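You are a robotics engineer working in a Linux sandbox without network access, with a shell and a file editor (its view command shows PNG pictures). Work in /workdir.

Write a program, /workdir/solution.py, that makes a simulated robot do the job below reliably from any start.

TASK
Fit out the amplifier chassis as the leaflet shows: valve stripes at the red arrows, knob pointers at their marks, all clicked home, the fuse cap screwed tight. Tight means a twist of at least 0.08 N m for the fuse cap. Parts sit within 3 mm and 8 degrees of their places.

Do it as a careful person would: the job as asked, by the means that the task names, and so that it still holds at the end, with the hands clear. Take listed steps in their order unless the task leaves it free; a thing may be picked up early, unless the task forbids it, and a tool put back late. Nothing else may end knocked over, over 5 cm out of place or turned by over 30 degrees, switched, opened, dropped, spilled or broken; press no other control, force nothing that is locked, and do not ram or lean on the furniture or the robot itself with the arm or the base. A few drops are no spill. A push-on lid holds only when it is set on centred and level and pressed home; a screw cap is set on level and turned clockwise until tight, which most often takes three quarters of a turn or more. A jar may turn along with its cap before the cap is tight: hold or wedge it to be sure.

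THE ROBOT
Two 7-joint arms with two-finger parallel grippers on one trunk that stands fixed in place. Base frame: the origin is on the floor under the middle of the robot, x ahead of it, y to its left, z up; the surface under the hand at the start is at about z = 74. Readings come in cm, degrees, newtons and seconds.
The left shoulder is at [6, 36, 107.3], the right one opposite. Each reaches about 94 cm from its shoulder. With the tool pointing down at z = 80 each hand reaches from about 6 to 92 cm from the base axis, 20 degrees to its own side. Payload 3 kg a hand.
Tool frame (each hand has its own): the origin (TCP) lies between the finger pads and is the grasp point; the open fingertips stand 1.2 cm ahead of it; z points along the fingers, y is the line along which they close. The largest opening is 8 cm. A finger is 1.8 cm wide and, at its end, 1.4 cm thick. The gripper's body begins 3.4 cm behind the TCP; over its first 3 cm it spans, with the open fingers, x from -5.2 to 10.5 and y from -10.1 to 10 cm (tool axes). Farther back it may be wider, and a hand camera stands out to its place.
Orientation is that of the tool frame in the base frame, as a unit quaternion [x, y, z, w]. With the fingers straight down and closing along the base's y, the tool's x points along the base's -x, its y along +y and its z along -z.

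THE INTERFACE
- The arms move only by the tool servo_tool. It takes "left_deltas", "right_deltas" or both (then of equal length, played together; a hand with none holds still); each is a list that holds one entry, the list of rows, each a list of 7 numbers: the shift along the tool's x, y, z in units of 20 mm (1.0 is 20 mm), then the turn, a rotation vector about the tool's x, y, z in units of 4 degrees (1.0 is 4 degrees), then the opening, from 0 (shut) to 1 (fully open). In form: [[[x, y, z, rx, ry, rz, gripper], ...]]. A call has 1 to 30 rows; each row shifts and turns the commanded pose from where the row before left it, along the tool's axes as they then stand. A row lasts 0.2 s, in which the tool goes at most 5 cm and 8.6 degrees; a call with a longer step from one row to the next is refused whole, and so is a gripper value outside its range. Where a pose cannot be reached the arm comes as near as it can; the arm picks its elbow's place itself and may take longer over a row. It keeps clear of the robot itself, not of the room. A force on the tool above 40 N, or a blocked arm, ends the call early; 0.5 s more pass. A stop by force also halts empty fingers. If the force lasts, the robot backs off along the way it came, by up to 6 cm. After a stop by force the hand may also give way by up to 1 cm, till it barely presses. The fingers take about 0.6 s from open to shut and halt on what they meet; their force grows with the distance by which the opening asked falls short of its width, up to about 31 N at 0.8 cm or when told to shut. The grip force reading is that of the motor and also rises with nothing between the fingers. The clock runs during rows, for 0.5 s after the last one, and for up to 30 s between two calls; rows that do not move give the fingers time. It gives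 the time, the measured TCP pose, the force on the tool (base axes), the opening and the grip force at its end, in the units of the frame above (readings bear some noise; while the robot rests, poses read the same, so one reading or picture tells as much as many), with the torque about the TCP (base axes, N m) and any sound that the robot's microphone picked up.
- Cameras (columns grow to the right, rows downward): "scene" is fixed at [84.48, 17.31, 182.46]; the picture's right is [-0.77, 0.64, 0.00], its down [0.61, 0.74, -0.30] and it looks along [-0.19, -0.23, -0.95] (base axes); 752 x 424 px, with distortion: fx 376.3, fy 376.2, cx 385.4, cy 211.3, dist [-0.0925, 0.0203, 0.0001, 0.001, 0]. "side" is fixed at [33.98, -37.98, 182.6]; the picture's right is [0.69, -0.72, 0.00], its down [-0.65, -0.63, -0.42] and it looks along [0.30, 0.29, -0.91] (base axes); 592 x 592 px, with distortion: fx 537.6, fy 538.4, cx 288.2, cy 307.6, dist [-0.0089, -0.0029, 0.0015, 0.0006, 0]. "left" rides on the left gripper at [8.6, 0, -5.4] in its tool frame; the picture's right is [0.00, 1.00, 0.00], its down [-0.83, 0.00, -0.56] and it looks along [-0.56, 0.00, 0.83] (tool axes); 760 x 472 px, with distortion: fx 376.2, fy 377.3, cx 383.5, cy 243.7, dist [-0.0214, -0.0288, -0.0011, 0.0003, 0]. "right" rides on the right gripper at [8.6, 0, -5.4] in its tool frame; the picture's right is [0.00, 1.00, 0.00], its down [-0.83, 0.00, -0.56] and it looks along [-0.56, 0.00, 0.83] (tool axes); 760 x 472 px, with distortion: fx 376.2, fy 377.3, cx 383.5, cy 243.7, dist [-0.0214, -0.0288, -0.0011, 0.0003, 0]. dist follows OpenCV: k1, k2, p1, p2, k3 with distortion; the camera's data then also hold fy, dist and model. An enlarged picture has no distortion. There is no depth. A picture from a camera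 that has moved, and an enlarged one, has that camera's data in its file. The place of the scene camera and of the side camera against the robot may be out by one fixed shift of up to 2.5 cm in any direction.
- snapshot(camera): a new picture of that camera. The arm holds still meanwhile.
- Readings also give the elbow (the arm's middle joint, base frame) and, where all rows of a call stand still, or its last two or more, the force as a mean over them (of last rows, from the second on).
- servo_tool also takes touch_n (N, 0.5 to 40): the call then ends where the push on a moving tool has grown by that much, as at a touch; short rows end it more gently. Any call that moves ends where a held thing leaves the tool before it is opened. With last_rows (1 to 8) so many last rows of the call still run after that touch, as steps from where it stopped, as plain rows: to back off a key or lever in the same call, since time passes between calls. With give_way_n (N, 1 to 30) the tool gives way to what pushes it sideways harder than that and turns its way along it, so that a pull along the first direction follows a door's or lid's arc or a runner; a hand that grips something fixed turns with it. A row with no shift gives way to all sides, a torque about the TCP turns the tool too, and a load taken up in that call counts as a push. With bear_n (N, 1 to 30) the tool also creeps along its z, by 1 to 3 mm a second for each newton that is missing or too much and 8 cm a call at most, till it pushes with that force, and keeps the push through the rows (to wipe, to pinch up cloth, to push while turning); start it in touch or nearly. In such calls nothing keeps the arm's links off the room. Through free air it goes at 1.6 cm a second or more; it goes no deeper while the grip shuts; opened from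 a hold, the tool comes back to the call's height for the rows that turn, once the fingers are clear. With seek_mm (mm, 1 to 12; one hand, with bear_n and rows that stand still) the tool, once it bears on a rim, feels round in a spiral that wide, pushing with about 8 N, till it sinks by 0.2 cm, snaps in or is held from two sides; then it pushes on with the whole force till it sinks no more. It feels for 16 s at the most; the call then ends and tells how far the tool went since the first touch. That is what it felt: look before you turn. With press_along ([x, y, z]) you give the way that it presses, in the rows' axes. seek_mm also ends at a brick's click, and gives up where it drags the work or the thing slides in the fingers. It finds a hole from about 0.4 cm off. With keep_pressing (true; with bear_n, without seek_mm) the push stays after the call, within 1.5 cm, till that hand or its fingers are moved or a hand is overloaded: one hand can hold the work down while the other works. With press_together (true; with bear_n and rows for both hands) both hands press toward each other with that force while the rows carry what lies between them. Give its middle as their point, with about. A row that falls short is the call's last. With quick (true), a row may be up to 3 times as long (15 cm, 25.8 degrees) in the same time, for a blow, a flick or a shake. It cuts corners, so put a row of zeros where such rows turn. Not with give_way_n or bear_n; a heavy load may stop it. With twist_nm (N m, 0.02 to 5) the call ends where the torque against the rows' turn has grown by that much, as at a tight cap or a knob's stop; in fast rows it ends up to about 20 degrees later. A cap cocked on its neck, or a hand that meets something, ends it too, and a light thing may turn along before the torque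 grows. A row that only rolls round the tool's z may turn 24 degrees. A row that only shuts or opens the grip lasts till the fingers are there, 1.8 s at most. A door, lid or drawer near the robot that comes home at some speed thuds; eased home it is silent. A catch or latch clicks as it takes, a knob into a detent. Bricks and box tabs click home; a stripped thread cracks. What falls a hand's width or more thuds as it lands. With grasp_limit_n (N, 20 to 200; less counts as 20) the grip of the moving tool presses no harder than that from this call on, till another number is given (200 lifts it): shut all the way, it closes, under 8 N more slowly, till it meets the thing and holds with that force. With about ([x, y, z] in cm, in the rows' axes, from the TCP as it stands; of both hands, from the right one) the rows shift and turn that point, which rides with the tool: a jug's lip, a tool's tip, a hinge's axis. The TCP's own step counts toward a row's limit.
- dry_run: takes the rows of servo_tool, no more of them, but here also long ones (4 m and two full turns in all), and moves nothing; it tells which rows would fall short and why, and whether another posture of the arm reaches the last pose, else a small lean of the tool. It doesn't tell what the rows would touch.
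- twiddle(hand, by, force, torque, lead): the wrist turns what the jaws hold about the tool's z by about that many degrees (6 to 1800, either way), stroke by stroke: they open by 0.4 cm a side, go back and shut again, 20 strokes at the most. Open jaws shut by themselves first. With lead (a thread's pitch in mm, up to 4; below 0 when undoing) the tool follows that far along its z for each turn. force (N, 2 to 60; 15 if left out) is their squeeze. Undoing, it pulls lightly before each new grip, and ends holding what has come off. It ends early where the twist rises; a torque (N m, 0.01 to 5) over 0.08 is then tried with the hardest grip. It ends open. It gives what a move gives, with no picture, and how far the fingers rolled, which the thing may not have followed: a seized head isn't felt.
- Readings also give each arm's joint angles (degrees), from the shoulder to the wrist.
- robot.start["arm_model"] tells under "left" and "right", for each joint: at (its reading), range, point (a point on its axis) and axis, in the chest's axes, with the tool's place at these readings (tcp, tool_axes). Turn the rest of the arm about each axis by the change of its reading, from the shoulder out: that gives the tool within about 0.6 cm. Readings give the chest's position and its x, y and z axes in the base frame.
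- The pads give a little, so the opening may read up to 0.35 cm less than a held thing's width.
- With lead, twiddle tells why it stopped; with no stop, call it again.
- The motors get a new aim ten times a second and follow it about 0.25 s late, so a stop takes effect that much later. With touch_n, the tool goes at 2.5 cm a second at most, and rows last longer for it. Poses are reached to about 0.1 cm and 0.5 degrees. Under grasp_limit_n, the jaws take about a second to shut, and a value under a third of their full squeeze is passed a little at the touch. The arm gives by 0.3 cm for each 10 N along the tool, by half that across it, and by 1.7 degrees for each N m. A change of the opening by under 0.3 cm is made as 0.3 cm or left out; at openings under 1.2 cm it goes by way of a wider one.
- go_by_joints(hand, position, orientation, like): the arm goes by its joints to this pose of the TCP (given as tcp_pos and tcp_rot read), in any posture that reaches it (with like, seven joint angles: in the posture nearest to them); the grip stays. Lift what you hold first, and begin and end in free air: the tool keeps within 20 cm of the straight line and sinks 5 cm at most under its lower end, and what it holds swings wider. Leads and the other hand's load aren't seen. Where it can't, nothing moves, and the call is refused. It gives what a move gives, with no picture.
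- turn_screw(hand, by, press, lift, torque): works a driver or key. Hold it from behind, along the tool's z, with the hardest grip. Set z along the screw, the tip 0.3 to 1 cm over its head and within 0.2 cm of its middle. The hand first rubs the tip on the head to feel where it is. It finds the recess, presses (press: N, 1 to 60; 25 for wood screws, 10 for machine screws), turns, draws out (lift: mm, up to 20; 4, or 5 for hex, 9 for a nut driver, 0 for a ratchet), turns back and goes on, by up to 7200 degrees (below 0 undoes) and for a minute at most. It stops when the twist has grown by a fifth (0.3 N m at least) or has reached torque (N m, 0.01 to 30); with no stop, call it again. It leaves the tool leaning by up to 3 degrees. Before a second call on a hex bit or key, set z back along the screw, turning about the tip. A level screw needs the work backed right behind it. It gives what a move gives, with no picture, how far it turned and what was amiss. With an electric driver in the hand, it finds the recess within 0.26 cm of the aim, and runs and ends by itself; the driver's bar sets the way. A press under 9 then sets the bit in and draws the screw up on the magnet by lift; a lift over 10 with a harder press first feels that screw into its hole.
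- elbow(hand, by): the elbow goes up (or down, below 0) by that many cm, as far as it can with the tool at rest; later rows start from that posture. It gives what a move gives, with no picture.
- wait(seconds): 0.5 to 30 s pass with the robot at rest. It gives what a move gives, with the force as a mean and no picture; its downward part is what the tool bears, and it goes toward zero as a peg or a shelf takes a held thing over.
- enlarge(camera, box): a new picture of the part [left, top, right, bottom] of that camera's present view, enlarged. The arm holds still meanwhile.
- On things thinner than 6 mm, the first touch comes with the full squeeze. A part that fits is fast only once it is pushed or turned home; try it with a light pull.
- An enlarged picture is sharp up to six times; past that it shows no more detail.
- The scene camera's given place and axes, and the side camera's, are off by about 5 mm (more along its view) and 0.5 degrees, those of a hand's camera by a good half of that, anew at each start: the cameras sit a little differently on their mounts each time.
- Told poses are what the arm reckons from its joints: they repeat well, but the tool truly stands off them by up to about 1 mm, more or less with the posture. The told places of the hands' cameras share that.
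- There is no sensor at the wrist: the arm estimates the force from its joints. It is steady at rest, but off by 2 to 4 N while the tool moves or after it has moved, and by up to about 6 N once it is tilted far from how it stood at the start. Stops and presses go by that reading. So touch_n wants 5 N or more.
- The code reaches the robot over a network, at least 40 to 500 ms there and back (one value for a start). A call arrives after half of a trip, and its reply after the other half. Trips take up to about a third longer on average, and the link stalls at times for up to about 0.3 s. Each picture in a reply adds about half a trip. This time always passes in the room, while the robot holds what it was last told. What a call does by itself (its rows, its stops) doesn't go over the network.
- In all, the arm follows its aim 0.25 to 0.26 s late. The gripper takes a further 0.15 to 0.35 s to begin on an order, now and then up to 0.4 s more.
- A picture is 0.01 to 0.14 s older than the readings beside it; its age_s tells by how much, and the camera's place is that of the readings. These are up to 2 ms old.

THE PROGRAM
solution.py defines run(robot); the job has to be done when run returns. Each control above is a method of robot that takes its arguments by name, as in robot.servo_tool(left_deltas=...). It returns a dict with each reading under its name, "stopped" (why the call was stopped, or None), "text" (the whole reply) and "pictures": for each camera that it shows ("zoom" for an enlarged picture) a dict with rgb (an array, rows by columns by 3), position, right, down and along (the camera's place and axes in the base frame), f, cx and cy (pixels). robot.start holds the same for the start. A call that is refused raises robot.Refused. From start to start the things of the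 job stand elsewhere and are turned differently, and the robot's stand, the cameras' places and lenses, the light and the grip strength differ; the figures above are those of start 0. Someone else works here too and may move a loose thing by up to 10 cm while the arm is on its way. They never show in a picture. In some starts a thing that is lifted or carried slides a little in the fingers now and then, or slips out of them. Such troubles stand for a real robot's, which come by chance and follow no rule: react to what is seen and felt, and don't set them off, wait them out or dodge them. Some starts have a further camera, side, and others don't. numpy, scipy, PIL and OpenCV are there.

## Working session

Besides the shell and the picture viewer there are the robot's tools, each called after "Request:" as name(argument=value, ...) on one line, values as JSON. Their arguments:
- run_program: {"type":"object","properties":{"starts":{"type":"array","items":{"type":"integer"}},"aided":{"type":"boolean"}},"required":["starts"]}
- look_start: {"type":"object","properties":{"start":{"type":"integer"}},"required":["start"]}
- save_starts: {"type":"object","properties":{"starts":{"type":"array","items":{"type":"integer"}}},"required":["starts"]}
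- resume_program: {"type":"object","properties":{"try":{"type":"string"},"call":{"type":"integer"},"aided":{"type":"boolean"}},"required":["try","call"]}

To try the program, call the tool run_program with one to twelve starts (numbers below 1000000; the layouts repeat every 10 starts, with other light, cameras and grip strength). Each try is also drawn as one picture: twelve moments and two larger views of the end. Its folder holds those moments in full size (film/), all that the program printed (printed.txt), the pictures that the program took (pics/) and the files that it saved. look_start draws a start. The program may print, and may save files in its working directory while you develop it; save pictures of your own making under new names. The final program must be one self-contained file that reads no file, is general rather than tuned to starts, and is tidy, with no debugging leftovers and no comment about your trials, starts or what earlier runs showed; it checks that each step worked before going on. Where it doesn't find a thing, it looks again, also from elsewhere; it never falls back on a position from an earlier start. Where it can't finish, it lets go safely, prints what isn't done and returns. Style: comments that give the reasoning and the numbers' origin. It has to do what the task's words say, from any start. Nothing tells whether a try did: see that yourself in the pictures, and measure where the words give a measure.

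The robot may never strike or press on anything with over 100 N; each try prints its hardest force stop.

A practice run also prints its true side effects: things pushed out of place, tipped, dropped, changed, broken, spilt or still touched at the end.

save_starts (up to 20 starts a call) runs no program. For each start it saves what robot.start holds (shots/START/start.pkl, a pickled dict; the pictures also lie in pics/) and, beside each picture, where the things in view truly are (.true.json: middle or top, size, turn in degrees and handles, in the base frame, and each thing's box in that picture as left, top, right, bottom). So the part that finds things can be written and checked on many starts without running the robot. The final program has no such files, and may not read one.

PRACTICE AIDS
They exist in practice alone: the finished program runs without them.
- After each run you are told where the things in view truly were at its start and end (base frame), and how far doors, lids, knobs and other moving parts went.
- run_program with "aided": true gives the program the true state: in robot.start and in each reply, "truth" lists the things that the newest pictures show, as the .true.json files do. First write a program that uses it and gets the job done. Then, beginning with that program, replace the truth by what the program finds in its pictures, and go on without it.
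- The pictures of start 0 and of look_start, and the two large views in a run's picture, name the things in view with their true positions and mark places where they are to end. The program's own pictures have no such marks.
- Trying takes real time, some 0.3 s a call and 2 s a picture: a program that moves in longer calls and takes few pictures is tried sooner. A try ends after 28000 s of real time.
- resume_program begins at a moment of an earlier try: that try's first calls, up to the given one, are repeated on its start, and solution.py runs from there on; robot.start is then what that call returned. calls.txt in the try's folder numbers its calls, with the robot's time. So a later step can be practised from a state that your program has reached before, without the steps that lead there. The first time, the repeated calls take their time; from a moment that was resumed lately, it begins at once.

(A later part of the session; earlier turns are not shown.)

```bash
cd /workdir && cat src/40_bench.py
```

```text
# ---------------------------------------------------------------------------------------------
# The bench: what stands where, as the pictures show it
# ---------------------------------------------------------------------------------------------

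CELL = 0.2                               # side of a cell of the height maps
CORNER = np.array([10.0, -90.0])         # they cover all that the hands can reach on the table
MAP_SIZE = (550, 900)
SURE = 0.45                              # score from which a shape counts as seen


@dataclass(eq=False)
class Part:
    kind: Kind
    pose: np.ndarray = None
    seat: Seat = None        # where it is fitted
    fast: bool = False       # whether it has clicked home there, or is screwed tight
    marked: bool = False     # whether the pose's spin is that of its stripe or pointer

    @property
    def place(self):
        return place_of(self.pose)

    @property
    def tilt(self):
        return float(angle_between(axis_of(self.pose), UP))


def cells_of(points):
    index = np.rint((points[..., :2] - CORNER) / CELL).astype(int)
    return np.clip(index[..., 0], 0, MAP_SIZE[0] - 1), np.clip(index[..., 1], 0, MAP_SIZE[1] - 1)


def raise_to(heights, outline, top):
    """Raise a height map to top inside the convex hull of the outline's points."""
    mask = np.zeros(MAP_SIZE, np.uint8)
    hull = cv2.convexHull(np.rint((outline[:, 1::-1] - CORNER[::-1]) / CELL * 16).astype(np.int32))
    cv2.fillConvexPoly(mask, hull, 1, shift=4)
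    np.maximum(heights, top, out=heights, where=mask > 0, casting="unsafe")


def raise_over(heights, kind, pose):
    """Raise a height map to the upper side of a part."""
    points = carry(pose, kind.skin)
    np.maximum.at(heights, cells_of(points), points[:, 2].astype(np.float32))


def crosses(point, eye, box):
    """Whether the line of sight to a point passes through an upright box, or close by it."""
    outline = cv2.convexHull(box[:, :2].astype(np.float32))
    return any(z < box[:, 2].max() + 1.5 and cv2.pointPolygonTest(outline, (x, y), True) > -1.5 for x, y, z in np.linspace(point, eye, 20))


def search(views, shape, poses, spots, step, keep, axis=2, floor=None):
    """The best poses of a shape from a coarse search; the poses are tried at and around each spot.

    With a height map as floor, places under it are left out.
    """
    offsets = grid(np.arange(-3, 4), np.arange(-3, 4), [0]) * step
    found, scores = [], []
    for spot in spots:
        near = [view for view in views if view.covers(frame(place=spot), shape)]
        table = sweep(near, shape, shifted(poses, spot), offsets)
        if floor is not None:
            table *= spot[2] + poses[:, 2, 3:] > floor[cells_of(spot + offsets)]
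        which, where = np.unravel_index(np.argsort(-table, axis=None)[:60], table.shape)
        found.append(shifted(poses[which], spot + offsets[where]))
        scores.append(table[which, where])
    found, scores = np.concatenate(found), np.concatenate(scores)
    return found[distinct(found, scores, keep, 1.7 * step, axis=axis)]


def best_fit(views, shape, guesses, prior, reaches, tolerance=0.12):
    """The pose that fits best after refining each guess, and its score."""
    poses = refine(views, shape, guesses, prior, reaches)
    scores = agreement(views, shape, poses, tolerance)
    return poses[scores.argmax()], scores.max()


def polish(views, kind, pose):
    """Refine from many starts around a pose: a part may lean, or a shadow may have caught the fit."""
    scatter = np.random.default_rng(0).normal(size=(24, 6)) * np.r_[0.25, 0.25, 0.3, np.radians([13.0, 13.0, 9.0])]
    scatter[0] = 0.0
    before = 0.3
    for share in (1.0, -1.0, 0.7, -0.7, 0.5):
        pose, score = best_fit(views, kind.shape, moved(pose, share * scatter), doubt(0.5, 20.0), (0.35, 0.25, 0.15, 0.12))
        if score < before + 0.015:
            break
        before = score
    return pose


def read_mark(views, kind, pose):
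    """The pose spun so that its x points at the stripe or pointer, or None if that doesn't show."""
    angles = np.arange(0.0, 360.0, 2.0)
    if kind.mark == "pointer":  # (height, radius, share of the axis in the face's normal) of hoops that cross the mark
        hoops, aside = [(kind.length, radius, 1.0) for radius in (0.5, 0.65, 0.8, 0.92)], 0.24
    else:
        hoops, aside = [(z, 1.6, 0.0) for z in (1.6, 1.95, 2.3, 2.65, 2.95)], 0.4
    total, count = np.zeros((2, len(angles)))
    for view in views:
        own = refine([view], kind.shape, pose[None], doubt(0.1, 0.5, pose[:3, :3]), (0.25, 0.15, 0.1))[0]
        # A white mark is bright in all three colours, a black one dark in all.
        ink = np.log(view.rgb.min(2) + np.float32(20)) if kind.ink > 0 else -np.log(view.rgb.max(2) + np.float32(20))
        for z, radius, share in hoops:
            points = carry(own, radius * heading(angles) + (z - kind.length / 2) * UP)
            normals = (share * UP + (1 - share) * heading(angles)) @ own[:3, :3].T
            weight = np.clip(5 * dot(normals, unit(place_of(view.camera) - points)) - 0.5, 0.0, 1.0) * view.shows(points)
            values, step = sample(ink, view.project(points)), int(np.degrees(aside / radius) / 2)
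            total += weight * np.minimum(values - np.maximum(np.roll(values, step), np.roll(values, -step)), 0.8).clip(-0.1)
            count += weight
    ridge = ndimage.gaussian_filter1d(total / (count + 1.5), 2.0, mode="wrap")
    if ridge.max() < 0.2:
        return None
    peak = np.maximum(ridge - 0.4 * ridge.max(), 0.0) * (np.abs(wrap(angles - angles[ridge.argmax()])) < 20)
    return pose @ frame(yawed(bearing(peak @ heading(angles))))


def find_chassis(views, middle):
    """The chassis' rough pose from wide pictures of the table around a point on it, or None."""
    spots = middle + grid(np.arange(-21, 22, 7), np.arange(-35, 36, 7), [MAT_HEIGHT + CHASSIS_HEIGHT])
    guesses = search(views, CHASSIS_OUTLINE, frame(yawed(np.arange(0.0, 360.0, 5.0))), spots, 1.0, 6, axis=0)
    pose, score = best_fit(views, CHASSIS_OUTLINE, guesses, doubt((2, 2, 1), (0.1, 0.1, 5)), (1.2, 0.8, 0.5, 0.3), 0.25)
    return pose if score > 0.7 else None


def sight_chassis(view, chassis):
    """The chassis' pose as one close picture has it, or None if it isn't about where it is thought to be."""
    wire = CHASSIS.wire[view.shows(carry(chassis, CHASSIS.wire[:, :3]))]
    if len(wire) < 30:  # too little of it shows to tell
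        return chassis
    pose, score = best_fit([view], Flat([wire]), chassis[None], doubt((0.12, 0.12, 0.04), (0.05, 0.05, 0.15)), (0.3, 0.2, 0.12, 0.1))
    return pose if score > SURE else None


def fit_held(view, kind, guess):
    """The pose of a part in the fingers, and its score.  One picture tells little about its depth."""
    prior = doubt((0.04, 0.1, 0.04), 0.4, view.tool[:3, :3])
    return best_fit([view], kind.shape, guess[None], prior, (0.2, 0.12, 0.08))


def adjoint(pose, about):
    """Turns a small move of a pose, in its own axes, into the same move about a point, in the base's."""
    matrix = np.kron(np.eye(2), pose[:3, :3])
    matrix[:3, 3:] = np.cross(pose[:3, :3].T, about - place_of(pose)).T
    return matrix


def calibrate(views, chassis, arms):
    """Fit the chassis' pose together with how each camera sits on its mount, and each one's white."""
    total = np.zeros(6 + 6 * len(arms))
    prior = linalg.block_diag(doubt(5.0, (0.05, 0.05, 10.0)), *[doubt((0.25, 0.25, 0.5), 0.3)] * len(arms))
    slop = np.linalg.inv(doubt(0.06, 0.08))  # the tool stands off its told pose anew in each picture
    for reach in (1.0, 0.7, 0.5, 0.35, 0.25, 0.15, 0.12, 0.12):
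        matrix, vector = prior.copy(), -prior @ total
        for view in views:
            own, pull = (a[0] for a in view.pulls(CHASSIS, chassis[None], reach))
            lever = adjoint(view.tool, place_of(chassis))
            soft = np.linalg.inv(np.eye(6) + own @ lever @ slop @ lever.T)
            chain = np.hstack([np.eye(6)] + [-adjoint(view.camera, place_of(chassis)) * (arm is view.arm) for arm in arms])
            matrix += chain.T @ soft @ own @ chain
            vector += chain.T @ soft @ pull
        step = np.linalg.solve(matrix, vector)
        total += step
        chassis = moved(chassis, step[:6])
        for arm, change in zip(arms, step[6:].reshape(-1, 6)):
            arm.mount = arm.mount @ moved(np.eye(4), change)
    bare = carry(chassis, grid([-4.5, 1.5], np.arange(-2, 15, 2), [0]))  # plain grey metal
    for arm in arms:
        rgb = np.concatenate([sample(v.rgb, v.project(bare))[v.shows(bare)] for v in views if v.arm is arm]) + 1.0
        rgb = rgb[rgb.max(1) <= max(245, np.median(rgb.max(1)))]
        arm.white = np.median(rgb / rgb[:, 1:2], axis=0)
    return chassis


def rests(kind):
    """The ways in which a part can rest on a level top at the origin."""
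    lying = heading(np.arange(0.0, 360.0, 12.0 if kind.length > 3.0 else 30.0))
    axes = np.concatenate([[UP], [-UP] * kind.topsy or np.zeros((0, 3)), lying])
    return frame(turn(swing(UP, axes)), np.outer(np.where(axes[:, 2] == 0, kind.radius, kind.length / 2), UP))


class Bench:
    def __init__(self, chassis):
        self.chassis = chassis
        self.ground = np.full(MAP_SIZE, self.table, np.float32)  # the table and the mat on it
        self.fixed = self.ground.copy()                          # with the leaflet and the cloth
        self.bare = np.zeros(MAP_SIZE, bool)                     # where a part may be put down
        self.holders, self.leaflet, self.parts = [], None, []

    # ---- the fixed things

    @property
    def table(self):
        return self.chassis[2, 3] - CHASSIS_HEIGHT - MAT_HEIGHT

    def move_chassis(self, pose):
        for part in self.parts:
            if part.seat:
                part.pose = pose @ np.linalg.inv(self.chassis) @ part.pose
        self.chassis = pose

    def plan_view(self, views, colour, height):
        """The share of a colour at each cell of the maps, over all the pictures that show it."""
        points = np.c_[CORNER + CELL * grid(range(0, MAP_SIZE[0], 2), range(0, MAP_SIZE[1], 2)), np.full(np.prod(MAP_SIZE) // 4, height)]
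        total, count = np.zeros((2, len(points)), np.float32)
        for view in views:
            seen = view.shows(points)
            total[seen] += sample(view.paints[COLOURS.index(colour)].astype(np.float32), view.project(points[seen]) / 2)
            count += seen
        return np.kron((total / np.maximum(count, 1)).reshape(np.array(MAP_SIZE) // 2), np.ones((2, 2), np.float32))

    @staticmethod
    def blobs(mask, least):
        """The cells of each patch in a mask that covers at least that many square cm."""
        mask = cv2.morphologyEx(mask.astype(np.uint8), cv2.MORPH_OPEN, np.ones((5, 5), np.uint8))
        count, labels, stats, _ = cv2.connectedComponentsWithStats(mask)
        return [np.argwhere(labels == k) for k in range(1, count) if stats[k, cv2.CC_STAT_AREA] * CELL ** 2 >= least]

    def find_furniture(self, views):
        top = self.table + MAT_HEIGHT
        self.ground[:] = self.table
        mat = np.concatenate(self.blobs(self.plan_view(views, "mat", top) > 0.5, 60.0) + [np.zeros((0, 2), int)])
        outline = carry(self.chassis, corners((-10, 10), (-16, 16), [-CHASSIS_HEIGHT]))
        middle, size, angle = cv2.minAreaRect(np.concatenate([CORNER + CELL * mat, outline[:, :2]]).astype(np.float32))
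        x, y = np.outer(size, [-0.5, 0.5])
        pose = refine(views, Flat([rectangle(x, y, 0.0)]), frame(yawed(angle), [[*middle, top]]), doubt((1, 1, 0.02), (0.01, 0.01, 1)))[0]
        raise_to(self.ground, carry(pose, corners(x, y, [0.0])), top)
        self.fixed = self.ground.copy()

        spots = place_of(self.chassis) * [1, 1, 0] + grid(np.arange(7, 29, 7), np.arange(-49, 50, 7), [self.table])
        guesses = search(views, LEAFLET, frame(yawed(np.arange(-30.0, 31.0, 3.0))), spots, 1.0, 12, axis=0)
        pose, score = best_fit(views, LEAFLET, guesses, doubt((2, 2, 0.3), (0.1, 1, 3)), (1.2, 0.8, 0.5, 0.3), 0.3)
        if score > SURE:
            self.leaflet = carry(pose, LEAFLET_CORNERS)
            for share in np.linspace(0.0, 1.0, 30):  # steps over the sheet, and its prop behind it
                foot = self.leaflet[:2] + max(share - 0.04, -0.02) * (self.leaflet[:1:-1] - self.leaflet[:2])
                raise_to(self.fixed, np.r_[foot, self.leaflet[2:] + 8.0 * pose[:3, 0]], np.interp(share, [0, 1], self.leaflet[1:3, 2]))
        views = self.without_chassis(views)

        for cloth in self.blobs(self.plan_view(views, "yellow", self.table + 1.0) > 0.4, 25.0):
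            mask = np.zeros(MAP_SIZE, np.uint8)
            mask[tuple(cloth.T)] = 1
            inward = CELL * cv2.distanceTransform(cv2.morphologyEx(mask, cv2.MORPH_CLOSE, np.ones((15, 15))), cv2.DIST_L2, 3)
            self.fixed = np.maximum(self.fixed, self.table + np.minimum(0.8 * inward, 4.5))  # its folds pile up inwards
        self.bare = self.plan_view(views, "mat", top) + self.plan_view(views, "grey", self.table) * (1 - self.plan_view(views, "dark", self.table)) > 0.6
        self.find_holders(views)

    def find_holders(self, views):
        top = self.table + MAT_HEIGHT + HOLDER_HEIGHT
        self.holders, left = [], list(HOLDERS)
        fits = []
        for blob in self.blobs(cv2.morphologyEx(self.plan_view(views, "wood", top), cv2.MORPH_CLOSE, np.ones((7, 7))) > 0.4, 4.0):
            spot = np.r_[CORNER + CELL * blob.mean(0), top]
            for holder in HOLDERS:
                guesses = search(views, holder.shape, frame(yawed(np.arange(0.0, 180.0, 4.0))), [spot], 0.7, 4, axis=0)
                fits.append((*best_fit(views, holder.shape, guesses, doubt((1, 1, 0.02), (0.01, 0.01, 5)), (0.5, 0.3, 0.2, 0.12)), holder))
        for pose, score, holder in sorted(fits, key=lambda fit: -fit[1]):
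            if score > SURE and holder in left and all(norm(place_of(pose) - place_of(other)) > 4.0 for _, other in self.holders):
                self.holders.append((holder, pose))
                left.remove(holder)

    def without_chassis(self, views):
        views = [view.copy() for view in views]
        for view in views:
            view.hide(carry(self.chassis, corners((-10.1, 10.1), (-16.1, 16.1), [0.0])))
            view.hide(carry(self.chassis, corners(*TRANSFORMER)))
        return views

    def mask(self, view, part=None):
        """Strike from a picture what stands in front of a part, or of the chassis' top."""
        eye = place_of(view.camera)
        if part and part.kind.sunk and part.tilt < 12.0:
            view.floor = self.supports(fittings=True)[cells_of(part.place)]
        limit = norm((part.place - eye)[:2]) if part and not view.arm.load else np.inf
        for other in self.parts:
            if other is not part and norm((other.place - eye)[:2]) < limit - 0.5:
                view.hide(other.kind.hull(other.pose))
        for box in (corners(*TRANSFORMER), corners((-10, 10), (-16, 16), (-CHASSIS_HEIGHT, 0.0))):
            box = carry(self.chassis, box)
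            if not part or view.arm.load:
                view.hide(box)
                break
            if part.place[2] < box[:, 2].max() and crosses(part.place, eye, box):
                view.hide(box)

    def supports(self, fittings=False):
        """Heights of the level tops that a part can lie on, and if asked of all else on the chassis."""
        heights = self.ground.copy()
        for holder, pose in self.holders:
            raise_to(heights, carry(pose, corners((-0.5, 0.5), (-0.5, 0.5), [0]) * [holder.width, holder.length, 0]), pose[2, 3])
        raise_to(heights, carry(self.chassis, corners((-10, 10), (-16, 16), [0])), self.chassis[2, 3])
        if fittings:
            raise_to(heights, carry(self.chassis, corners(*TRANSFORMER)), self.chassis[2, 3] + TRANSFORMER[2][1])
            for spots, radius, height in FITTINGS:
                for spot in spots:
                    raise_to(heights, carry(self.chassis, circle(*spot, 0.0, radius)[:, :3]), self.chassis[2, 3] + height)
        return heights

    def holes(self, kind):
        """The poses of a part of this kind in each hole that takes it."""
        return [pose @ frame(place=[0.0, y, kind.length / 2 - kind.sunk])
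                for holder, pose in self.holders if kind in holder.takes for y in holder.holes]

    # ---- the loose parts

    def busy_spots(self, views, middle, span, on_chassis):
        """Points on a grid, at each height of support there, with the edges and colours seen near them."""
        supports = self.supports()
        spots = middle * [1, 1, 0] + grid(*(np.arange(-s, s + 0.1, 4.2) for s in span), [0])
        patch = grid(np.linspace(-2.7, 2.7, 10), np.linspace(-2.7, 2.7, 10), [0])
        spots = np.array([spot + level * UP for spot in spots for level in np.unique(supports[cells_of(spot + 0.8 * patch)])
                          if self.fixed[cells_of(spot + patch)].min() < level + 2.0 and (level > self.table + 4.0) == on_chassis]).reshape(-1, 3)
        points = spots[:, None] + patch + 1.2 * UP
        total, count = np.zeros((len(spots), 1 + len(COLOURS))), np.zeros((len(spots), 1))
        for view in views:
            seen = view.shows(points)
            pixels = view.project(points) / 2
            # A part shows edges in many directions; the rim of the mat or of a rack in few.
            maps = [np.sort(view.layers[:8], axis=0)[4], *view.layers[8:]]
            total += np.transpose([((sample(layer, pixels) > 128) * seen).sum(1) for layer in maps])
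            count += seen.sum(1, keepdims=True)
        return spots, total / (count + 30)

    def possible(self, kind, poses):
        """False for poses in which a part would be inside its support or hang in the air."""
        supports, hull = self.supports(), kind.hull(poses)
        borne = (hull[..., 2] - supports[cells_of(hull)]).min(-1) < 0.7
        under = np.maximum(supports, self.fixed)[cells_of(place_of(poses))]
        return borne & (place_of(poses)[:, 2] > under + 0.5 * min(kind.radius, 0.4))

    def settle(self, views, kind, pose):
        """The nearest pose at rest on a level top, in a hole or on a seat, unless the pictures speak against it."""
        hull = kind.hull(pose)
        level = min(np.unique(self.supports()[cells_of(hull)]), key=lambda height: abs(height - hull[:, 2].min()))
        along = axis_of(pose)
        if abs(along[2]) > 0.7:
            rest = frame(turn(swing(along, UP * np.sign(along[2]))) @ pose[:3, :3], [*pose[:2, 3], level + kind.length / 2])
            homes = self.holes(kind) + [seat.pose(self.chassis) for seat in SEATS if seat.kind is kind]
            rest[2, 3] = next((home[2, 3] for home in homes if norm(place_of(home) - place_of(pose)) < 0.6), rest[2, 3])
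            prior = doubt((0.3, 0.3, 0.01), 0.1)
        else:
            rest = frame(turn(swing(along, along * [1, 1, 0])) @ pose[:3, :3], [*pose[:2, 3], level + kind.radius])
            prior = doubt((0.3, 0.3, 0.05), (1.5, 1.5, 10.0))
        if abs(rest[2, 3] - pose[2, 3]) > 0.5:
            return pose
        rest = refine(views, kind.shape, rest[None], prior, (0.25, 0.15, 0.12, 0.12))[0]
        at_rest, free = agreement(views, kind.shape, np.array([rest, pose]))
        return rest if at_rest > free - 0.06 else pose

    def put(self, part, pose):
        """Note a part's pose, and with it the seat that the part is at, if any."""
        part.pose = pose
        part.seat = next((seat for seat in SEATS if seat.kind is part.kind and part.tilt < 15.0
                          and norm(place_of(seat.pose(self.chassis)) - part.place) < 0.9), None)
        part.fast = part.fast and part.seat is not None

    def find_anew(self, views, middle, span):
        """Find the loose parts in an area: in the holes and where they were, then anywhere, then on the chassis."""
        def inside(pose):
            return np.all(np.abs(place_of(pose) - middle)[:2] < span)

        before, self.parts = self.parts, [part for part in self.parts if part.seat or not inside(part.pose)]
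        wanted = [seat.kind for seat in SEATS]
        for part in self.parts:
            wanted.remove(part.kind)
            for view in views:
                view.hide(part.kind.hull(part.pose))
        around = self.without_chassis(views)
        for floor, likely in ((self.table + MAT_HEIGHT + HOLDER_HEIGHT, self.holes),
                              (0.0, lambda kind: [part.pose for part in before if part.kind is kind])):
            guesses = {}
            for view in around:
                view.floor = floor
            for kind in dict.fromkeys(wanted):
                if poses := list(filter(inside, likely(kind))):
                    poses = refine(around, kind.shape, np.array(poses), doubt(0.15, 2.0), (0.3, 0.2, 0.12))
                    guesses[kind] = poses[self.possible(kind, poses)]
            self.parts += self.claim(around, wanted, guesses, SURE)
        self.parts += self.find_parts(around, wanted, middle, span, False)
        self.parts += self.find_parts(views, wanted, middle, span, True)

    def find_parts(self, views, wanted, middle, span, on_chassis):
        """Search an area for parts of the wanted kinds, on the chassis or around it."""
        if not wanted:
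            return []
        spots, evidence = self.busy_spots(views, middle, span, on_chassis)
        guesses, floor = {}, np.maximum(self.supports(), self.fixed)
        for kind in dict.fromkeys(wanted):
            near = spots[(evidence[:, 0] > 0.03) & (evidence[:, 1 + int(kind.shape.spots[0, 0])] > 0.01)]
            if len(near):
                poses = search(views, kind.shape, rests(kind), near, 0.6, 15 + 15 * wanted.count(kind), floor=floor)
                poses = refine(views, kind.shape, poses, doubt((0.5, 0.5, 0.15), 10.0))
                poses = poses[self.possible(kind, poses)]
                scores = agreement(views, kind.shape, poses)
                best = [k for k in distinct(poses, scores, 2 + wanted.count(kind)) if scores[k] > 0.3]
                poses = np.reshape([polish(views, kind, poses[k]) for k in best], (-1, 4, 4))
                guesses[kind] = poses[self.possible(kind, poses)]
        return self.claim(views, wanted, guesses, SURE + 0.15 * on_chassis)  # its sockets and clamps look much like parts

    def claim(self, views, wanted, guesses, least):
        """Take the best guesses one by one off the wanted list; each is then struck from the pictures."""
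        scores = {kind: np.append(agreement(views, kind.shape, poses), 0.0) for kind, poses in guesses.items()}
        found = []
        while kinds := [kind for kind in wanted if kind in scores and scores[kind].max() > least]:
            # A large shape that fits explains more of the pictures than a small one that fits as well.
            kind = max(kinds, key=lambda k: (scores[k].max() - 0.3) * np.sqrt(k.length * k.radius))
            part = Part(kind)
            self.put(part, self.settle(views, kind, guesses[kind][scores[kind].argmax()]))
            found.append(part)
            wanted.remove(kind)
            for view in views:
                view.hide(part.place + 1.1 * (kind.hull(part.pose) - part.place))
            for other, poses in guesses.items():
                gap = norm(place_of(poses) - part.place)
                scores[other][np.flatnonzero(gap < kind.radius)] = 0.0
                near = np.flatnonzero((gap < 12.0) & (scores[other][:-1] > 0.7*least))
                scores[other][near] = agreement(views, other.shape, poses[near])
        return found
```

```bash
cd /workdir && cat src/50_arm.py src/60_plan.py
```

```text
# ---------------------------------------------------------------------------------------------
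# An arm with its hand and camera
# ---------------------------------------------------------------------------------------------

class Mishap(Exception):
    """A step didn't work out.  With a place, things there may not be as they were thought to be."""

    def __init__(self, why, place=None):
        super().__init__(why)
        self.place = place


class Moved(Mishap):
    """The chassis has been moved."""


class Missing(Mishap):
    """No part of a kind that is needed has been found."""


def lost(part, why):
    """The mishap of a part that isn't where it was thought to be."""
    part.seat, part.fast = None, False
    return Mishap(f"the {part.kind.name} {why}", part.place)


def finger_points():
    """The skin of the finger on the +y side, from its pad; it thickens towards the hand."""
    points = []
    for z in (1.2, 0.7, 0.1, -0.6, -1.4, -2.3, -3.2):
        thick = np.interp(z, [-2.3, 1.2], [2.6, 1.4])
        points += [grid([-0.95, 0.95], [0.0, thick / 2, thick], [z]), grid([-0.32, 0.32], [0.0, thick], [z])]
    return np.concatenate(points)


def body_points():
    """The skin of the gripper's body, the box on its back, the camera with its bracket and the wrist."""
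    across = np.linspace(-10.1, 10.1, 17)
    points = [grid([-2.1, -0.7, 0.7, 2.1], across, [-3.4]), grid([-5.2, -3.8], [-1.7, 0.0, 1.7], [-4.9, -6.6, -8.3])]
    points += [grid([-half, half], across, [z]) for z, half in ((-4.8, 2.3), (-6.3, 2.5), (-8.0, 2.8), (-10.0, 3.2))]
    points += [grid([x], [-2.2, -0.7, 0.7, 2.2], [z]) for x, z in
               ((4.5, -8.6), (6.0, -7.8), (7.6, -6.6), (8.6, -5.6), (9.7, -5.2), (10.6, -6.2), (11.3, -7.3), (9.5, -9.0))]
    return np.concatenate(points + [circle(0, 0, z, 4.7, 14)[:, :3] for z in (-11.0, -13.5, -16.0)])


FINGER, BODY = finger_points(), body_points()
BOWL = np.concatenate([circle(0, 0, -np.cos(a), np.sin(a), n)[:, :3] for a, n in ((0.0, 1), (0.6, 7), (1.2, 11))])


def fingers(openings):
    """The skins of both fingers in the tool's frame, for one opening or for each of several."""
    one = FINGER + np.multiply.outer(openings, [0.0, 0.5, 0.0])[..., None, :]
    return np.concatenate([one, one * [1, -1, 1]], axis=-2)


class Arm:
    def __init__(self, robot, side):
        self.robot, self.side, self.reply = robot, side, robot.start
        self.sign = 1.0 if side == "left" else -1.0
        self.shoulder = np.add(robot.start["chest position"], robot.start["arm_model"][side]["point"][0])
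        camera = robot.start["pictures"][side]
        told = frame(np.transpose([camera[k] for k in ("right", "down", "along")]), camera["position"])
        self.lens = np.linalg.inv(self.tool) @ told
        self.f, self.centre = camera["f"], np.array([camera["cx"], camera["cy"]])
        self.size = np.array(camera["rgb"].shape[1::-1])
        self.mount, self.white = np.eye(4), np.ones(3)  # the camera's errors; calibrate() sets them
        self.aperture = 8.0                             # the opening asked
        self.load, self.hold = None, None               # the part in the fingers, and its pose in the tool's frame
        self.home = frame(DOWN, self.shoulder + [32.0, 12.0 * self.sign, 0.0])  # clear of the other arm's work

    @property
    def tool(self):
        return frame(Rotation.from_quat(self.reply[self.side + "_tcp_rot"]).as_matrix(), self.reply[self.side + "_tcp_pos"])

    @property
    def opening(self):
        return self.reply[self.side + "_opening"]

    @property
    def wound(self):
        """Whether joints 1 and 3, which line up when the upper arm is upright, have turned far against each other."""
        return abs(self.reply[self.side + "_joint angles"][2]) > 80.0

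    def is_at(self, pose):
        error = np.linalg.inv(pose) @ self.tool
        return norm(place_of(error)) < 0.25 and np.degrees(Rotation.from_matrix(error[:3, :3]).magnitude()) < 1.5

    def heard(self, sound):
        return any(sound in line for line in self.reply["text"].splitlines() if "heard" in line)

    # ---- what it can reach

    def posture(self, poses):
        """The strain (infinite out of reach) and the skin of the wrist for these poses of the tool.

        The lengths and ranges are those of robot.start["arm_model"]: upper arm 32.66, forearm 39.28
        with a kink of 12.1 degrees, and the last joint's axis 8.8 from the wrist, 20.7 behind the
        TCP.  The elbow is taken to stand upright over the line from shoulder to wrist.
        """
        along, x = axis_of(poses), poses[..., :3, 0]
        flange = place_of(poses) - 20.7 * along
        forearm = unit(flange - self.shoulder)
        for _ in range(8):
            back = unit(dot(forearm, along)[..., None] * along - forearm)
            wrist = flange + 8.8 * back
            reach, out = norm(wrist - self.shoulder), unit((wrist - self.shoulder) * [1, 1, 0])
            bend = np.arccos(np.clip((reach ** 2 + 39.28 ** 2 - 32.66 ** 2) / (2 * reach * 39.28), -1, 1))
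            pitch = (np.arccos((wrist - self.shoulder)[..., 2] / reach) + bend + np.radians(12.1))[..., None]
            forearm = np.sin(pitch) * out + np.cos(pitch) * UP
        left = np.cross(along, back)
        roll, flex = angle_between(left, np.cross(UP, out)), angle_between(forearm, along)
        twist = wrap(self.sign * np.degrees(np.arctan2(-dot(np.cross(back, x), along), dot(back, x))) + 45.0)
        # Each of these runs from 0, where it is easy, to 1 at a limit that leaves some room to spare.
        strains = np.stack([(reach - 66.0) / 5.4, (32.0 - reach) / 8.0, (roll - 50.0) / 50.0, (35.0 - flex) / 20.0,
                            (flex - 130.0) / 30.0, (np.abs(twist) - 110.0) / 40.0,
                            (-self.sign * poses[..., 1, 3] - 8.0) / 16.0]).clip(0.0)
        strain = np.where(strains.max(0) < 1.0, np.square(strains).sum(0), np.inf)
        joints = np.stack([wrist, wrist + 8.0 * left, wrist + 7.0 * left - 11.0 * forearm, flange], axis=-2)
        return strain, (joints[..., None, :] + 5.8 * BOWL).reshape(joints.shape[:-2] + (-1, 3))

    def between(self, start, goal, stride):
        """Poses from one to another, turning the way round that the last joint's range allows."""
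        ends = []
        for pose in (start, goal):
            lean = swing(-UP, axis_of(pose))
            yaw = bearing((turn(-lean) @ pose[:3, :3] @ DOWN)[:, 0])
            middle = bearing(place_of(pose) - self.shoulder) - 45.0 * self.sign
            ends.append(np.r_[place_of(pose), lean, middle + wrap(yaw - middle)])
        way = ends[1] - ends[0]
        degrees = min(8.0, 3.0 * stride)  # a row may turn by 8.6 degrees
        steps = np.linspace(*ends, int(max(norm(way[:3]) / stride, (norm(way[3:6]) + abs(way[6])) / degrees)) + 2)
        return frame(turn(steps[:, 3:6]) @ yawed(steps[:, 6]) @ DOWN, steps[:, :3])

    # ---- moving

    def follow(self, poses, **how):
        """Go through these poses from the first one on.  Tells why the arm stopped early, if it did."""
        steps = np.linalg.inv(poses[:-1]) @ poses[1:]
        rows = np.c_[place_of(steps) / 2.0, Rotation.from_matrix(steps[:, :3, :3]).as_rotvec(degrees=True) / 4.0,
                     np.full(len(steps), self.aperture / 8.0)]
        for first in range(0, len(rows), 30):
            self.reply = self.robot.servo_tool(**{self.side + "_deltas": [rows[first:first + 30].tolist()]}, **how)
            self.check_load()
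            if self.reply["stopped"]:
                break
        return self.reply["stopped"]

    def check_load(self):
        if self.load and (self.opening < self.load.kind.radius or "left the tool" in (self.reply["stopped"] or "")):
            part, self.load = self.load, None
            part.pose = self.tool @ self.hold
            raise lost(part, "slipped out of the fingers")

    def glide(self, goal, stride=3.0, **how):
        return self.follow(self.between(self.tool, goal, stride), **how)

    def unwind(self):
        """Rise well above the bench and go home by the joints, into the posture of the start."""
        self.glide(shifted(self.tool, max(102.0 - self.tool[2, 3], 0.0) * UP), 2.0)
        for _ in range(2):
            try:
                self.reply = self.robot.go_by_joints(hand=self.side, position=place_of(self.home).tolist(),
                                                     orientation=Rotation.from_matrix(self.home[:3, :3]).as_quat().tolist(),
                                                     like=self.robot.start[self.side + "_joint angles"])
                return self.check_load()
            except self.robot.Refused:
                self.glide(self.home)

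    def grip(self, aperture):
        self.aperture = aperture
        self.follow(np.array([self.tool] * 2))

    # ---- looking

    def viewpoints(self, target, azimuth, slant, distance):
        """Poses of the tool from which the camera looks at a point along these headings and slants."""
        axes = yawed(azimuth) @ turn(np.outer(20.0 - slant, [0, 1, 0])) @ DOWN  # 20 degrees in, the fingers are out of the way
        ray = heading(azimuth) * np.sin(np.radians(slant))[:, None] - np.outer(np.cos(np.radians(slant)), UP)
        return frame(axes, target - distance[:, None] * ray - axes @ place_of(self.lens))

    def picture(self, target, width):
        """An enlarged picture that is about that many cm wide at a point."""
        x, y, depth = carry(np.linalg.inv(self.tool @ self.lens), [target])[0]
        half = self.size / 2 * np.clip(width * self.f / depth / self.size[0], 1 / 6, 1)
        middle = np.clip(self.centre + self.f * np.array([x, y]) / depth, half, self.size - half)
        reply = self.robot.enlarge(camera=self.side, box=[int(v) for v in np.r_[middle - half, middle + half]])
        view = View(reply["pictures"]["zoom"], self, target)
        for finger in np.split(fingers(self.opening + 0.1), 2):
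            view.hide(carry(view.tool, finger * [1.15, 1.0, 1.0] + 0.1 * UP))
        return view


# ---------------------------------------------------------------------------------------------
# Planning.  The hand comes to each part and leaves it straight up and down, so a height map of
# the bench tells which poses are free.
# ---------------------------------------------------------------------------------------------

SPINS = np.arange(0.0, 360.0, 10.0)
MARGINS = (0.12, 0.5, 0.9, 1.4, 2.0)                # room kept around things, from tight to ample
CRAMP = np.array([np.inf, 6.0, 2.5, 1.0, 0.0])      # the cost of having none, the least, ... of that room
DETOUR = 8.0                                        # the cost of putting a part down on the way


@dataclass
class Grasps:
    """All the ways to take a kind of part."""
    poses: np.ndarray        # of the tool in the part's frame, by spin about its axis and by grasp
    widths: np.ndarray
    openings: np.ndarray     # of the fingers as they come and go
    costs: np.ndarray


@lru_cache(maxsize=None)
def grasps_of(kind):
    """The fingers close across the part, pitched from its top (0) to its foot (180), or on its ends."""
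    found = []
    pitches = np.r_[np.arange(0.0, 61.0, 7.5), np.arange(75.0, 166.0, 15.0)]
    line_of_touch = np.arange(kind.body[-1][0], kind.length - 0.5 * bool(kind.shape.dome), 0.05)
    for pitch, station in itertools.product(np.r_[pitches, -pitches[1:], 180.0], kind.stations):
        if abs(pitch) > 90.0 and kind.topsy:
            station = kind.length - station
        axes, radius = turn([0.0, pitch, 0.0]) @ DOWN, kind.body[-1][2]
        cos, sin = np.abs(heading(pitch)[:2])
        # The bite is how far the axis passes ahead of the TCP.  For a lying part it follows from
        # how far the pad's leading corner (0.95 aside, 1.2 ahead) may dig past the axis.
        digs = np.array([radius - 0.2, 0.3] + [0.08, -0.2 * radius, -0.4 * radius] * bool(cos < 0.01) if sin > 0.4 else [])
        for bite in np.unique(np.r_[0.0, 0.5, 1.2 - (digs - 0.95 * cos) / max(sin, 0.4)].clip(0.0).round(2)):
            tcp = station * UP - bite * axes[:, 2]
            x, _, z = ((np.outer(line_of_touch, UP) - tcp) @ axes).T
            touch = 0.05 * np.sum((np.abs(x) < 0.95) & (z > -0.7) & (z < 1.25 + 0.4 * radius * (cos < 0.01)))
            dig = (1.2 - bite) * sin + 0.95 * cos
            if touch >= min(0.7, 1.2 * radius):
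                cost = 2.5 * max(1.9 - touch, 0.0) + 12.0 * max(0.6 - dig, 0.0) + 30.0 * max(-dig, 0.0) + 0.4 * bite
                # At the limit of reach it takes finer steps of spin to get at a lying part.
                found += [(frame(yawed(spin)) @ frame(axes, tcp - kind.length / 2 * UP), 2 * radius, cost)
                          for spin in ((0.0, 3.3, 6.7) if dig < 0.1 else (0.0,))]
    if 3.0 < kind.length < 7.0 and kind.radius > 0.5:
        # Taken by its ends it still holds when the pads come somewhat askew or off its middle.
        ways = [(skew, roll, 0.0) for skew in (0.0, 10.0, -10.0, 18.0, -18.0) for roll in (0.0, 6.0, -6.0)]
        ways += [(skew, 0.0, aside) for skew in (0.0, 7.0, -7.0) for aside in (0.45, -0.45)]
        for side, (skew, roll, aside), bite in itertools.product((90.0, -90.0), ways, (0.3, 0.6)):
            axes = turn([0.0, 90.0, 0.0]) @ DOWN @ yawed(side + skew) @ turn([roll, 0.0, 0.0])
            cost = 4.0 + bite + 0.03 * skew ** 2 + 0.2 * abs(roll) + 4.0 * abs(aside)
            found.append((frame(axes, axes @ [aside, 0.0, -bite]), kind.length, cost))
    poses, widths, costs = (np.array(column * 2) for column in zip(*found))
    snug = np.arange(len(poses)) >= len(found)  # each grasp with 1 cm to spare on each side, and with 0.4
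    return Grasps(frame(yawed(SPINS))[:, None] @ poses, widths, np.minimum(widths + np.where(snug, 0.8, 2.0), 8.0), costs + 1.5 * snug)


class Room:
    """The free space over the bench, with one part left out: the one that is to be moved."""

    def __init__(self, bench, *without):
        self.bench, self.heights = bench, np.maximum(bench.fixed, bench.supports(fittings=True))
        for part in bench.parts:
            if part not in without:
                raise_over(self.heights, part.kind, part.pose)
        things = (self.heights > bench.ground + 0.05).astype(np.float32)
        discs = [cv2.getStructuringElement(cv2.MORPH_ELLIPSE, (2 * round(margin / CELL) + 1,) * 2) for margin in MARGINS]
        self.grown = np.dstack([cv2.dilate(self.heights + 0.4 * (margin - 0.2) * things, disc) + 0.04 for margin, disc in zip(MARGINS, discs)])
        # If nothing else will do, a fingertip may come down until it touches a holder.
        self.grown[..., 0] -= 0.25 * (np.abs(self.grown[..., 0] - bench.table - MAT_HEIGHT - HOLDER_HEIGHT) < 0.1)

    def cramp(self, points, rank, itself):
        """How many of the margins each set of points keeps; the body's rank is one above the fingers'."""
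        cells, z = cells_of(points), points[..., 2]
        room = np.min(z[..., None] - self.grown[..., rank:rank + 4][cells], axis=-2)
        return np.sum(room > rank * np.array([0.1, 0.4, 0.7, 1.0]), axis=-1) * np.all(itself[cells] < z - 0.4 * rank, axis=-1)

    def costs(self, arms, tools, openings, kind=None, pose=None):
        """For each arm the cost of each pose of the tool, around a part of some kind at some pose."""
        itself = np.zeros(MAP_SIZE, np.float32)
        if kind:
            raise_over(itself, kind, pose)
        shape, openings = tools.shape[:-2], np.broadcast_to(openings, tools.shape[:-2]).ravel()
        tools = tools.reshape(-1, 4, 4).astype(np.float32)
        lean, roll = angle_between(axis_of(tools), -UP), np.abs(angle_between(tools[:, :3, 1], UP) - 90.0)
        live = np.flatnonzero((lean < 61.0) & (roll < 31.0))
        kept = self.cramp(carry(tools[live], fingers(openings[live]).astype(np.float32)), 0, itself)
        live, kept = live[kept > 0], kept[kept > 0]
        kept = np.minimum(kept, self.cramp(carry(tools[live], BODY.astype(np.float32)), 1, itself))
        live, kept = live[kept > 0], kept[kept > 0]
        costs = np.full((len(arms), len(tools)), np.inf)
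        for row, arm in zip(costs, arms) if len(live) else ():
            strain, wrist = arm.posture(tools[live])
            strain = np.maximum(strain, arm.posture(shifted(tools[live], 7.0 * UP))[0])
            row[live] = CRAMP[np.minimum(kept, self.cramp(wrist, 1, itself))] + 3.0 * strain + (lean[live] / 30.0) ** 2 + (roll[live] / 10.0) ** 2
        return costs.reshape((len(arms),) + shape)

    def table(self, arms, kind, pose):
        """The costs by arm, spin and grasp for taking a part at a pose, or for leaving it there."""
        grasps = grasps_of(kind)
        return self.costs(arms, pose @ grasps.poses, grasps.openings, kind, pose) + grasps.costs / 2

    def shortfall(self, arm, tools, load=True):
        """By how much each pose of the tool lies too low for a passage with what the hand holds."""
        points = np.r_[fingers(arm.opening), fingers(max(arm.aperture, arm.opening)), BODY]
        if arm.load and load:
            points = np.r_[points, arm.load.kind.hull(arm.hold)]
        points = np.concatenate([carry(tools, points), arm.posture(tools)[1]], axis=-2)
        return (self.grown[..., -1][cells_of(points)] + 1.0 - points[..., 2]).max(-1)

    def hidden(self, points, eyes):
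        """For each eye the share of these points that something hides from it."""
        rays = points[:, None] + unit(eyes[:, None] - points)[:, :, None] * np.arange(1.0, 14.0)[:, None]
        return np.mean(np.any(rays[..., 2] < self.heights[cells_of(rays)], axis=-1), axis=-1)

    def route(self, arm, goal):
        """Straight up, across as low as is safe (a part that slips then falls least), and straight down."""
        direct = arm.between(arm.tool, goal, 1.0)
        needed = direct[:, 2, 3] + self.shortfall(arm, direct).clip(0.0)
        needed = ndimage.maximum_filter1d(needed, 7)  # the arm lags and so cuts corners
        ridge = np.minimum(np.maximum.accumulate(needed), np.maximum.accumulate(needed[::-1])[::-1])
        ridge = np.max(ridge[:, None] - 0.7 * np.abs(np.subtract.outer(*[np.arange(len(ridge))] * 2)), axis=0)
        across = shifted(direct, np.outer(ridge - direct[:, 2, 3], UP))
        across = across[np.unique(np.r_[0:len(across):2, len(across) - 1])]
        return np.concatenate([arm.between(direct[0], across[0], 2.0), across, arm.between(across[-1], goal, 2.0)])

    def open_spots(self, anchors, shunned=None):
        """Near each anchor the most open place on the bare, level table or mat, out of a hand's way from a shunned place."""
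        bench = self.bench
        free = CELL * cv2.distanceTransform(((self.heights <= bench.ground) & bench.bare).astype(np.uint8), cv2.DIST_L2, 3)
        level = cv2.morphologyEx(bench.ground, cv2.MORPH_GRADIENT, np.ones((25, 25))) == 0
        cells = np.argwhere(level & (free > 4.0))
        spots = np.c_[CORNER + CELL * cells, bench.ground[tuple(cells.T)]]
        merit, chosen = np.minimum(free[tuple(cells.T)], 11.0), []
        if shunned is not None:
            merit = merit - 40.0 * (norm(spots - shunned) < 16.0)
        for anchor in anchors if len(spots) else ():
            chosen.append(spots[np.argmax(merit - 0.35 * norm((spots - anchor)[:, :2]))])
            merit = merit - 20.0 * (norm(spots - chosen[-1]) < 5.0)
        return chosen

    def rest_for(self, arm):
        """The best pose in which an arm can leave what it holds, as it holds it; None if there is none."""
        kind, pose = arm.load.kind, arm.tool @ arm.hold
        along, goals = axis_of(pose), []
        ways = [(unit(along * [1, 1, 0]), kind.radius)] + [(UP, kind.length / 2)] * (kind is not FUSE)
        for spot, (axis, height) in itertools.product(self.open_spots([place_of(pose)] * 3), ways):
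            goals.append(frame(turn(swing(along, axis)) @ pose[:3, :3], spot + height * UP))
        goals += [hole for hole in self.bench.holes(kind) if self.heights[cells_of(place_of(hole))] < self.bench.table + 2.5]
        choices = []
        for goal in goals:
            spun = frame(yawed(SPINS) @ goal[:3, :3], place_of(goal))
            costs = self.costs([arm], spun @ np.linalg.inv(arm.hold), min(arm.opening + 2.0, 8.0))[0]
            choices.append((costs.min() + 0.1 * norm(place_of(goal) - place_of(pose)), spun[costs.argmin()]))
        cost, goal = min(choices, key=lambda choice: choice[0], default=(np.inf, None))
        return goal if np.isfinite(cost) else None


@dataclass
class Move:
    """An arm takes a part with the tool at one pose and lets go of it with the tool at another."""
    cost: float
    arm: Arm
    pose: np.ndarray         # of the part, as it was planned for
    start: np.ndarray
    end: np.ndarray
    width: float
    opening: float
    seat: Seat = None        # None where the part is only put down


class Planner:
    """Finds the next move that brings a part nearer to its seat."""

    def __init__(self, bench, arms, part, seat, *ignored):
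        self.arms, self.part, self.kind, self.seat = arms, part, part.kind, seat
        self.room, self.grasps = Room(bench, part, *ignored), grasps_of(part.kind)
        self.pose, self.shunned = part.pose, None
        if part.tilt > 45.0:  # spin its frame so that some grasps come from straight above
            self.pose = part.pose @ frame(yawed(bearing(part.pose[2, :3])))
        self.keyed = bool(self.kind.mark) and part.marked and part.tilt <= 45.0
        self.taking = self.room.table(arms, self.kind, self.pose)

    def effort(self):
        """A rough cost, for choosing among parts of one kind."""
        return self.taking.min() + DETOUR * (self.part.tilt > 6.0)

    @cached_property
    def seating(self):
        costs = self.room.table(self.arms, self.kind, self.seat.pose(self.room.bench.chassis))
        lean = angle_between(axis_of(self.grasps.poses[0]), -UP)
        if self.kind is FUSE_CAP:  # it is screwed on about the tool's own axis, to and fro by 50 degrees
            return ndimage.maximum_filter1d(np.where(lean < 1.0, costs, np.inf), 11, axis=1, mode="wrap")
        return costs + (lean / 12.0) ** 2

    @cached_property
    def spots(self):
        middle = np.mean([arm.shoulder for arm in self.arms], axis=0) + [46.0, 0.0, 0.0]
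        anchors = [self.part.place, place_of(self.seat.pose(self.room.bench.chassis)), middle, middle + [0, 20, 0], middle - [0, 20, 0]]
        return self.room.open_spots(anchors, self.shunned)

    @cached_property
    def stands(self):
        """The part upright on each open spot, with the costs there.  The fuse is too slim to stand."""
        poses = [frame(place=spot + self.kind.length / 2 * UP) for spot in self.spots if self.kind is not FUSE]
        return [(pose, self.room.table(self.arms, self.kind, pose)) for pose in poses]

    def move(self, pose, leaving, later, seat=None):
        """The best move to a pose.  later: the cost of the rest, for each spin that the part may get there."""
        spins = range(len(SPINS)) if np.ndim(later) else [0]
        totals = np.array([self.taking + np.roll(leaving, -k, axis=1) + np.ravel(later)[k] for k in spins], np.float32)
        k, arm, spin, grasp = np.unravel_index(totals.argmin(), totals.shape)
        start, end = self.pose @ self.grasps.poses[spin, grasp], pose @ self.grasps.poses[(spin + k) % len(SPINS), grasp]
        return Move(totals.min() + 0.04 * norm(place_of(end) - place_of(start)), self.arms[arm], self.part.pose, start, end,
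                    self.grasps.widths[grasp], self.grasps.openings[grasp], seat)

    def home(self):
        """Straight to the seat.  A part that lies or leans is not known well enough for that."""
        if self.part.tilt > 6.0 and self.kind is not FUSE or self.kind.mark and not self.keyed:
            return []
        return [self.move(self.seat.pose(self.room.bench.chassis), self.seating, 0.0 if self.keyed else np.zeros(len(SPINS)), self.seat)]

    def upright(self):
        """To stand on an open spot from which either arm can take it to the seat."""
        moves = []
        for pose, costs in self.stands:
            later = np.array([np.min(np.roll(costs, -k, axis=1) + self.seating) for k in range(len(SPINS))])
            later = later if self.keyed else np.full(len(SPINS), later.min())
            moves.append(self.move(pose, costs, DETOUR + later + 0.04 * norm(place_of(pose) - place_of(self.seat.pose(self.room.bench.chassis)))))
        return moves

    def lying(self):
        """To lie on an open spot, turned so that it can be stood up from there."""
        onward = np.min([costs.min(1) for _, costs in self.stands] or [self.seating.min(1)], axis=0)
        moves = []
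        for spot, along in itertools.product(self.spots[::2], heading(np.arange(0.0, 360.0, 60.0))):
            pose = frame(np.transpose([UP, np.cross(along, UP), along]), spot + self.kind.radius * UP)
            costs = self.room.table(self.arms, self.kind, pose)
            moves.append(self.move(pose, costs, np.full(len(SPINS), 2 * DETOUR + 5.0 + np.min(costs.min(1) + onward))))
        return moves

    def away_from(self, place):
        self.shunned = place
        return self.best(self.upright, self.lying)

    def best(self, *stages):
        """The cheapest move, or None.  Detours are only worked out where they may pay."""
        moves = []
        for rank, stage in enumerate(stages or (self.home, self.upright, self.lying)):
            if np.isfinite(self.taking.min()) and all(move.cost > rank * DETOUR + self.taking.min() + 4.0 for move in moves):
                moves += [move for move in stage() if np.isfinite(move.cost)]
        return min(moves, key=lambda move: move.cost, default=None)
```

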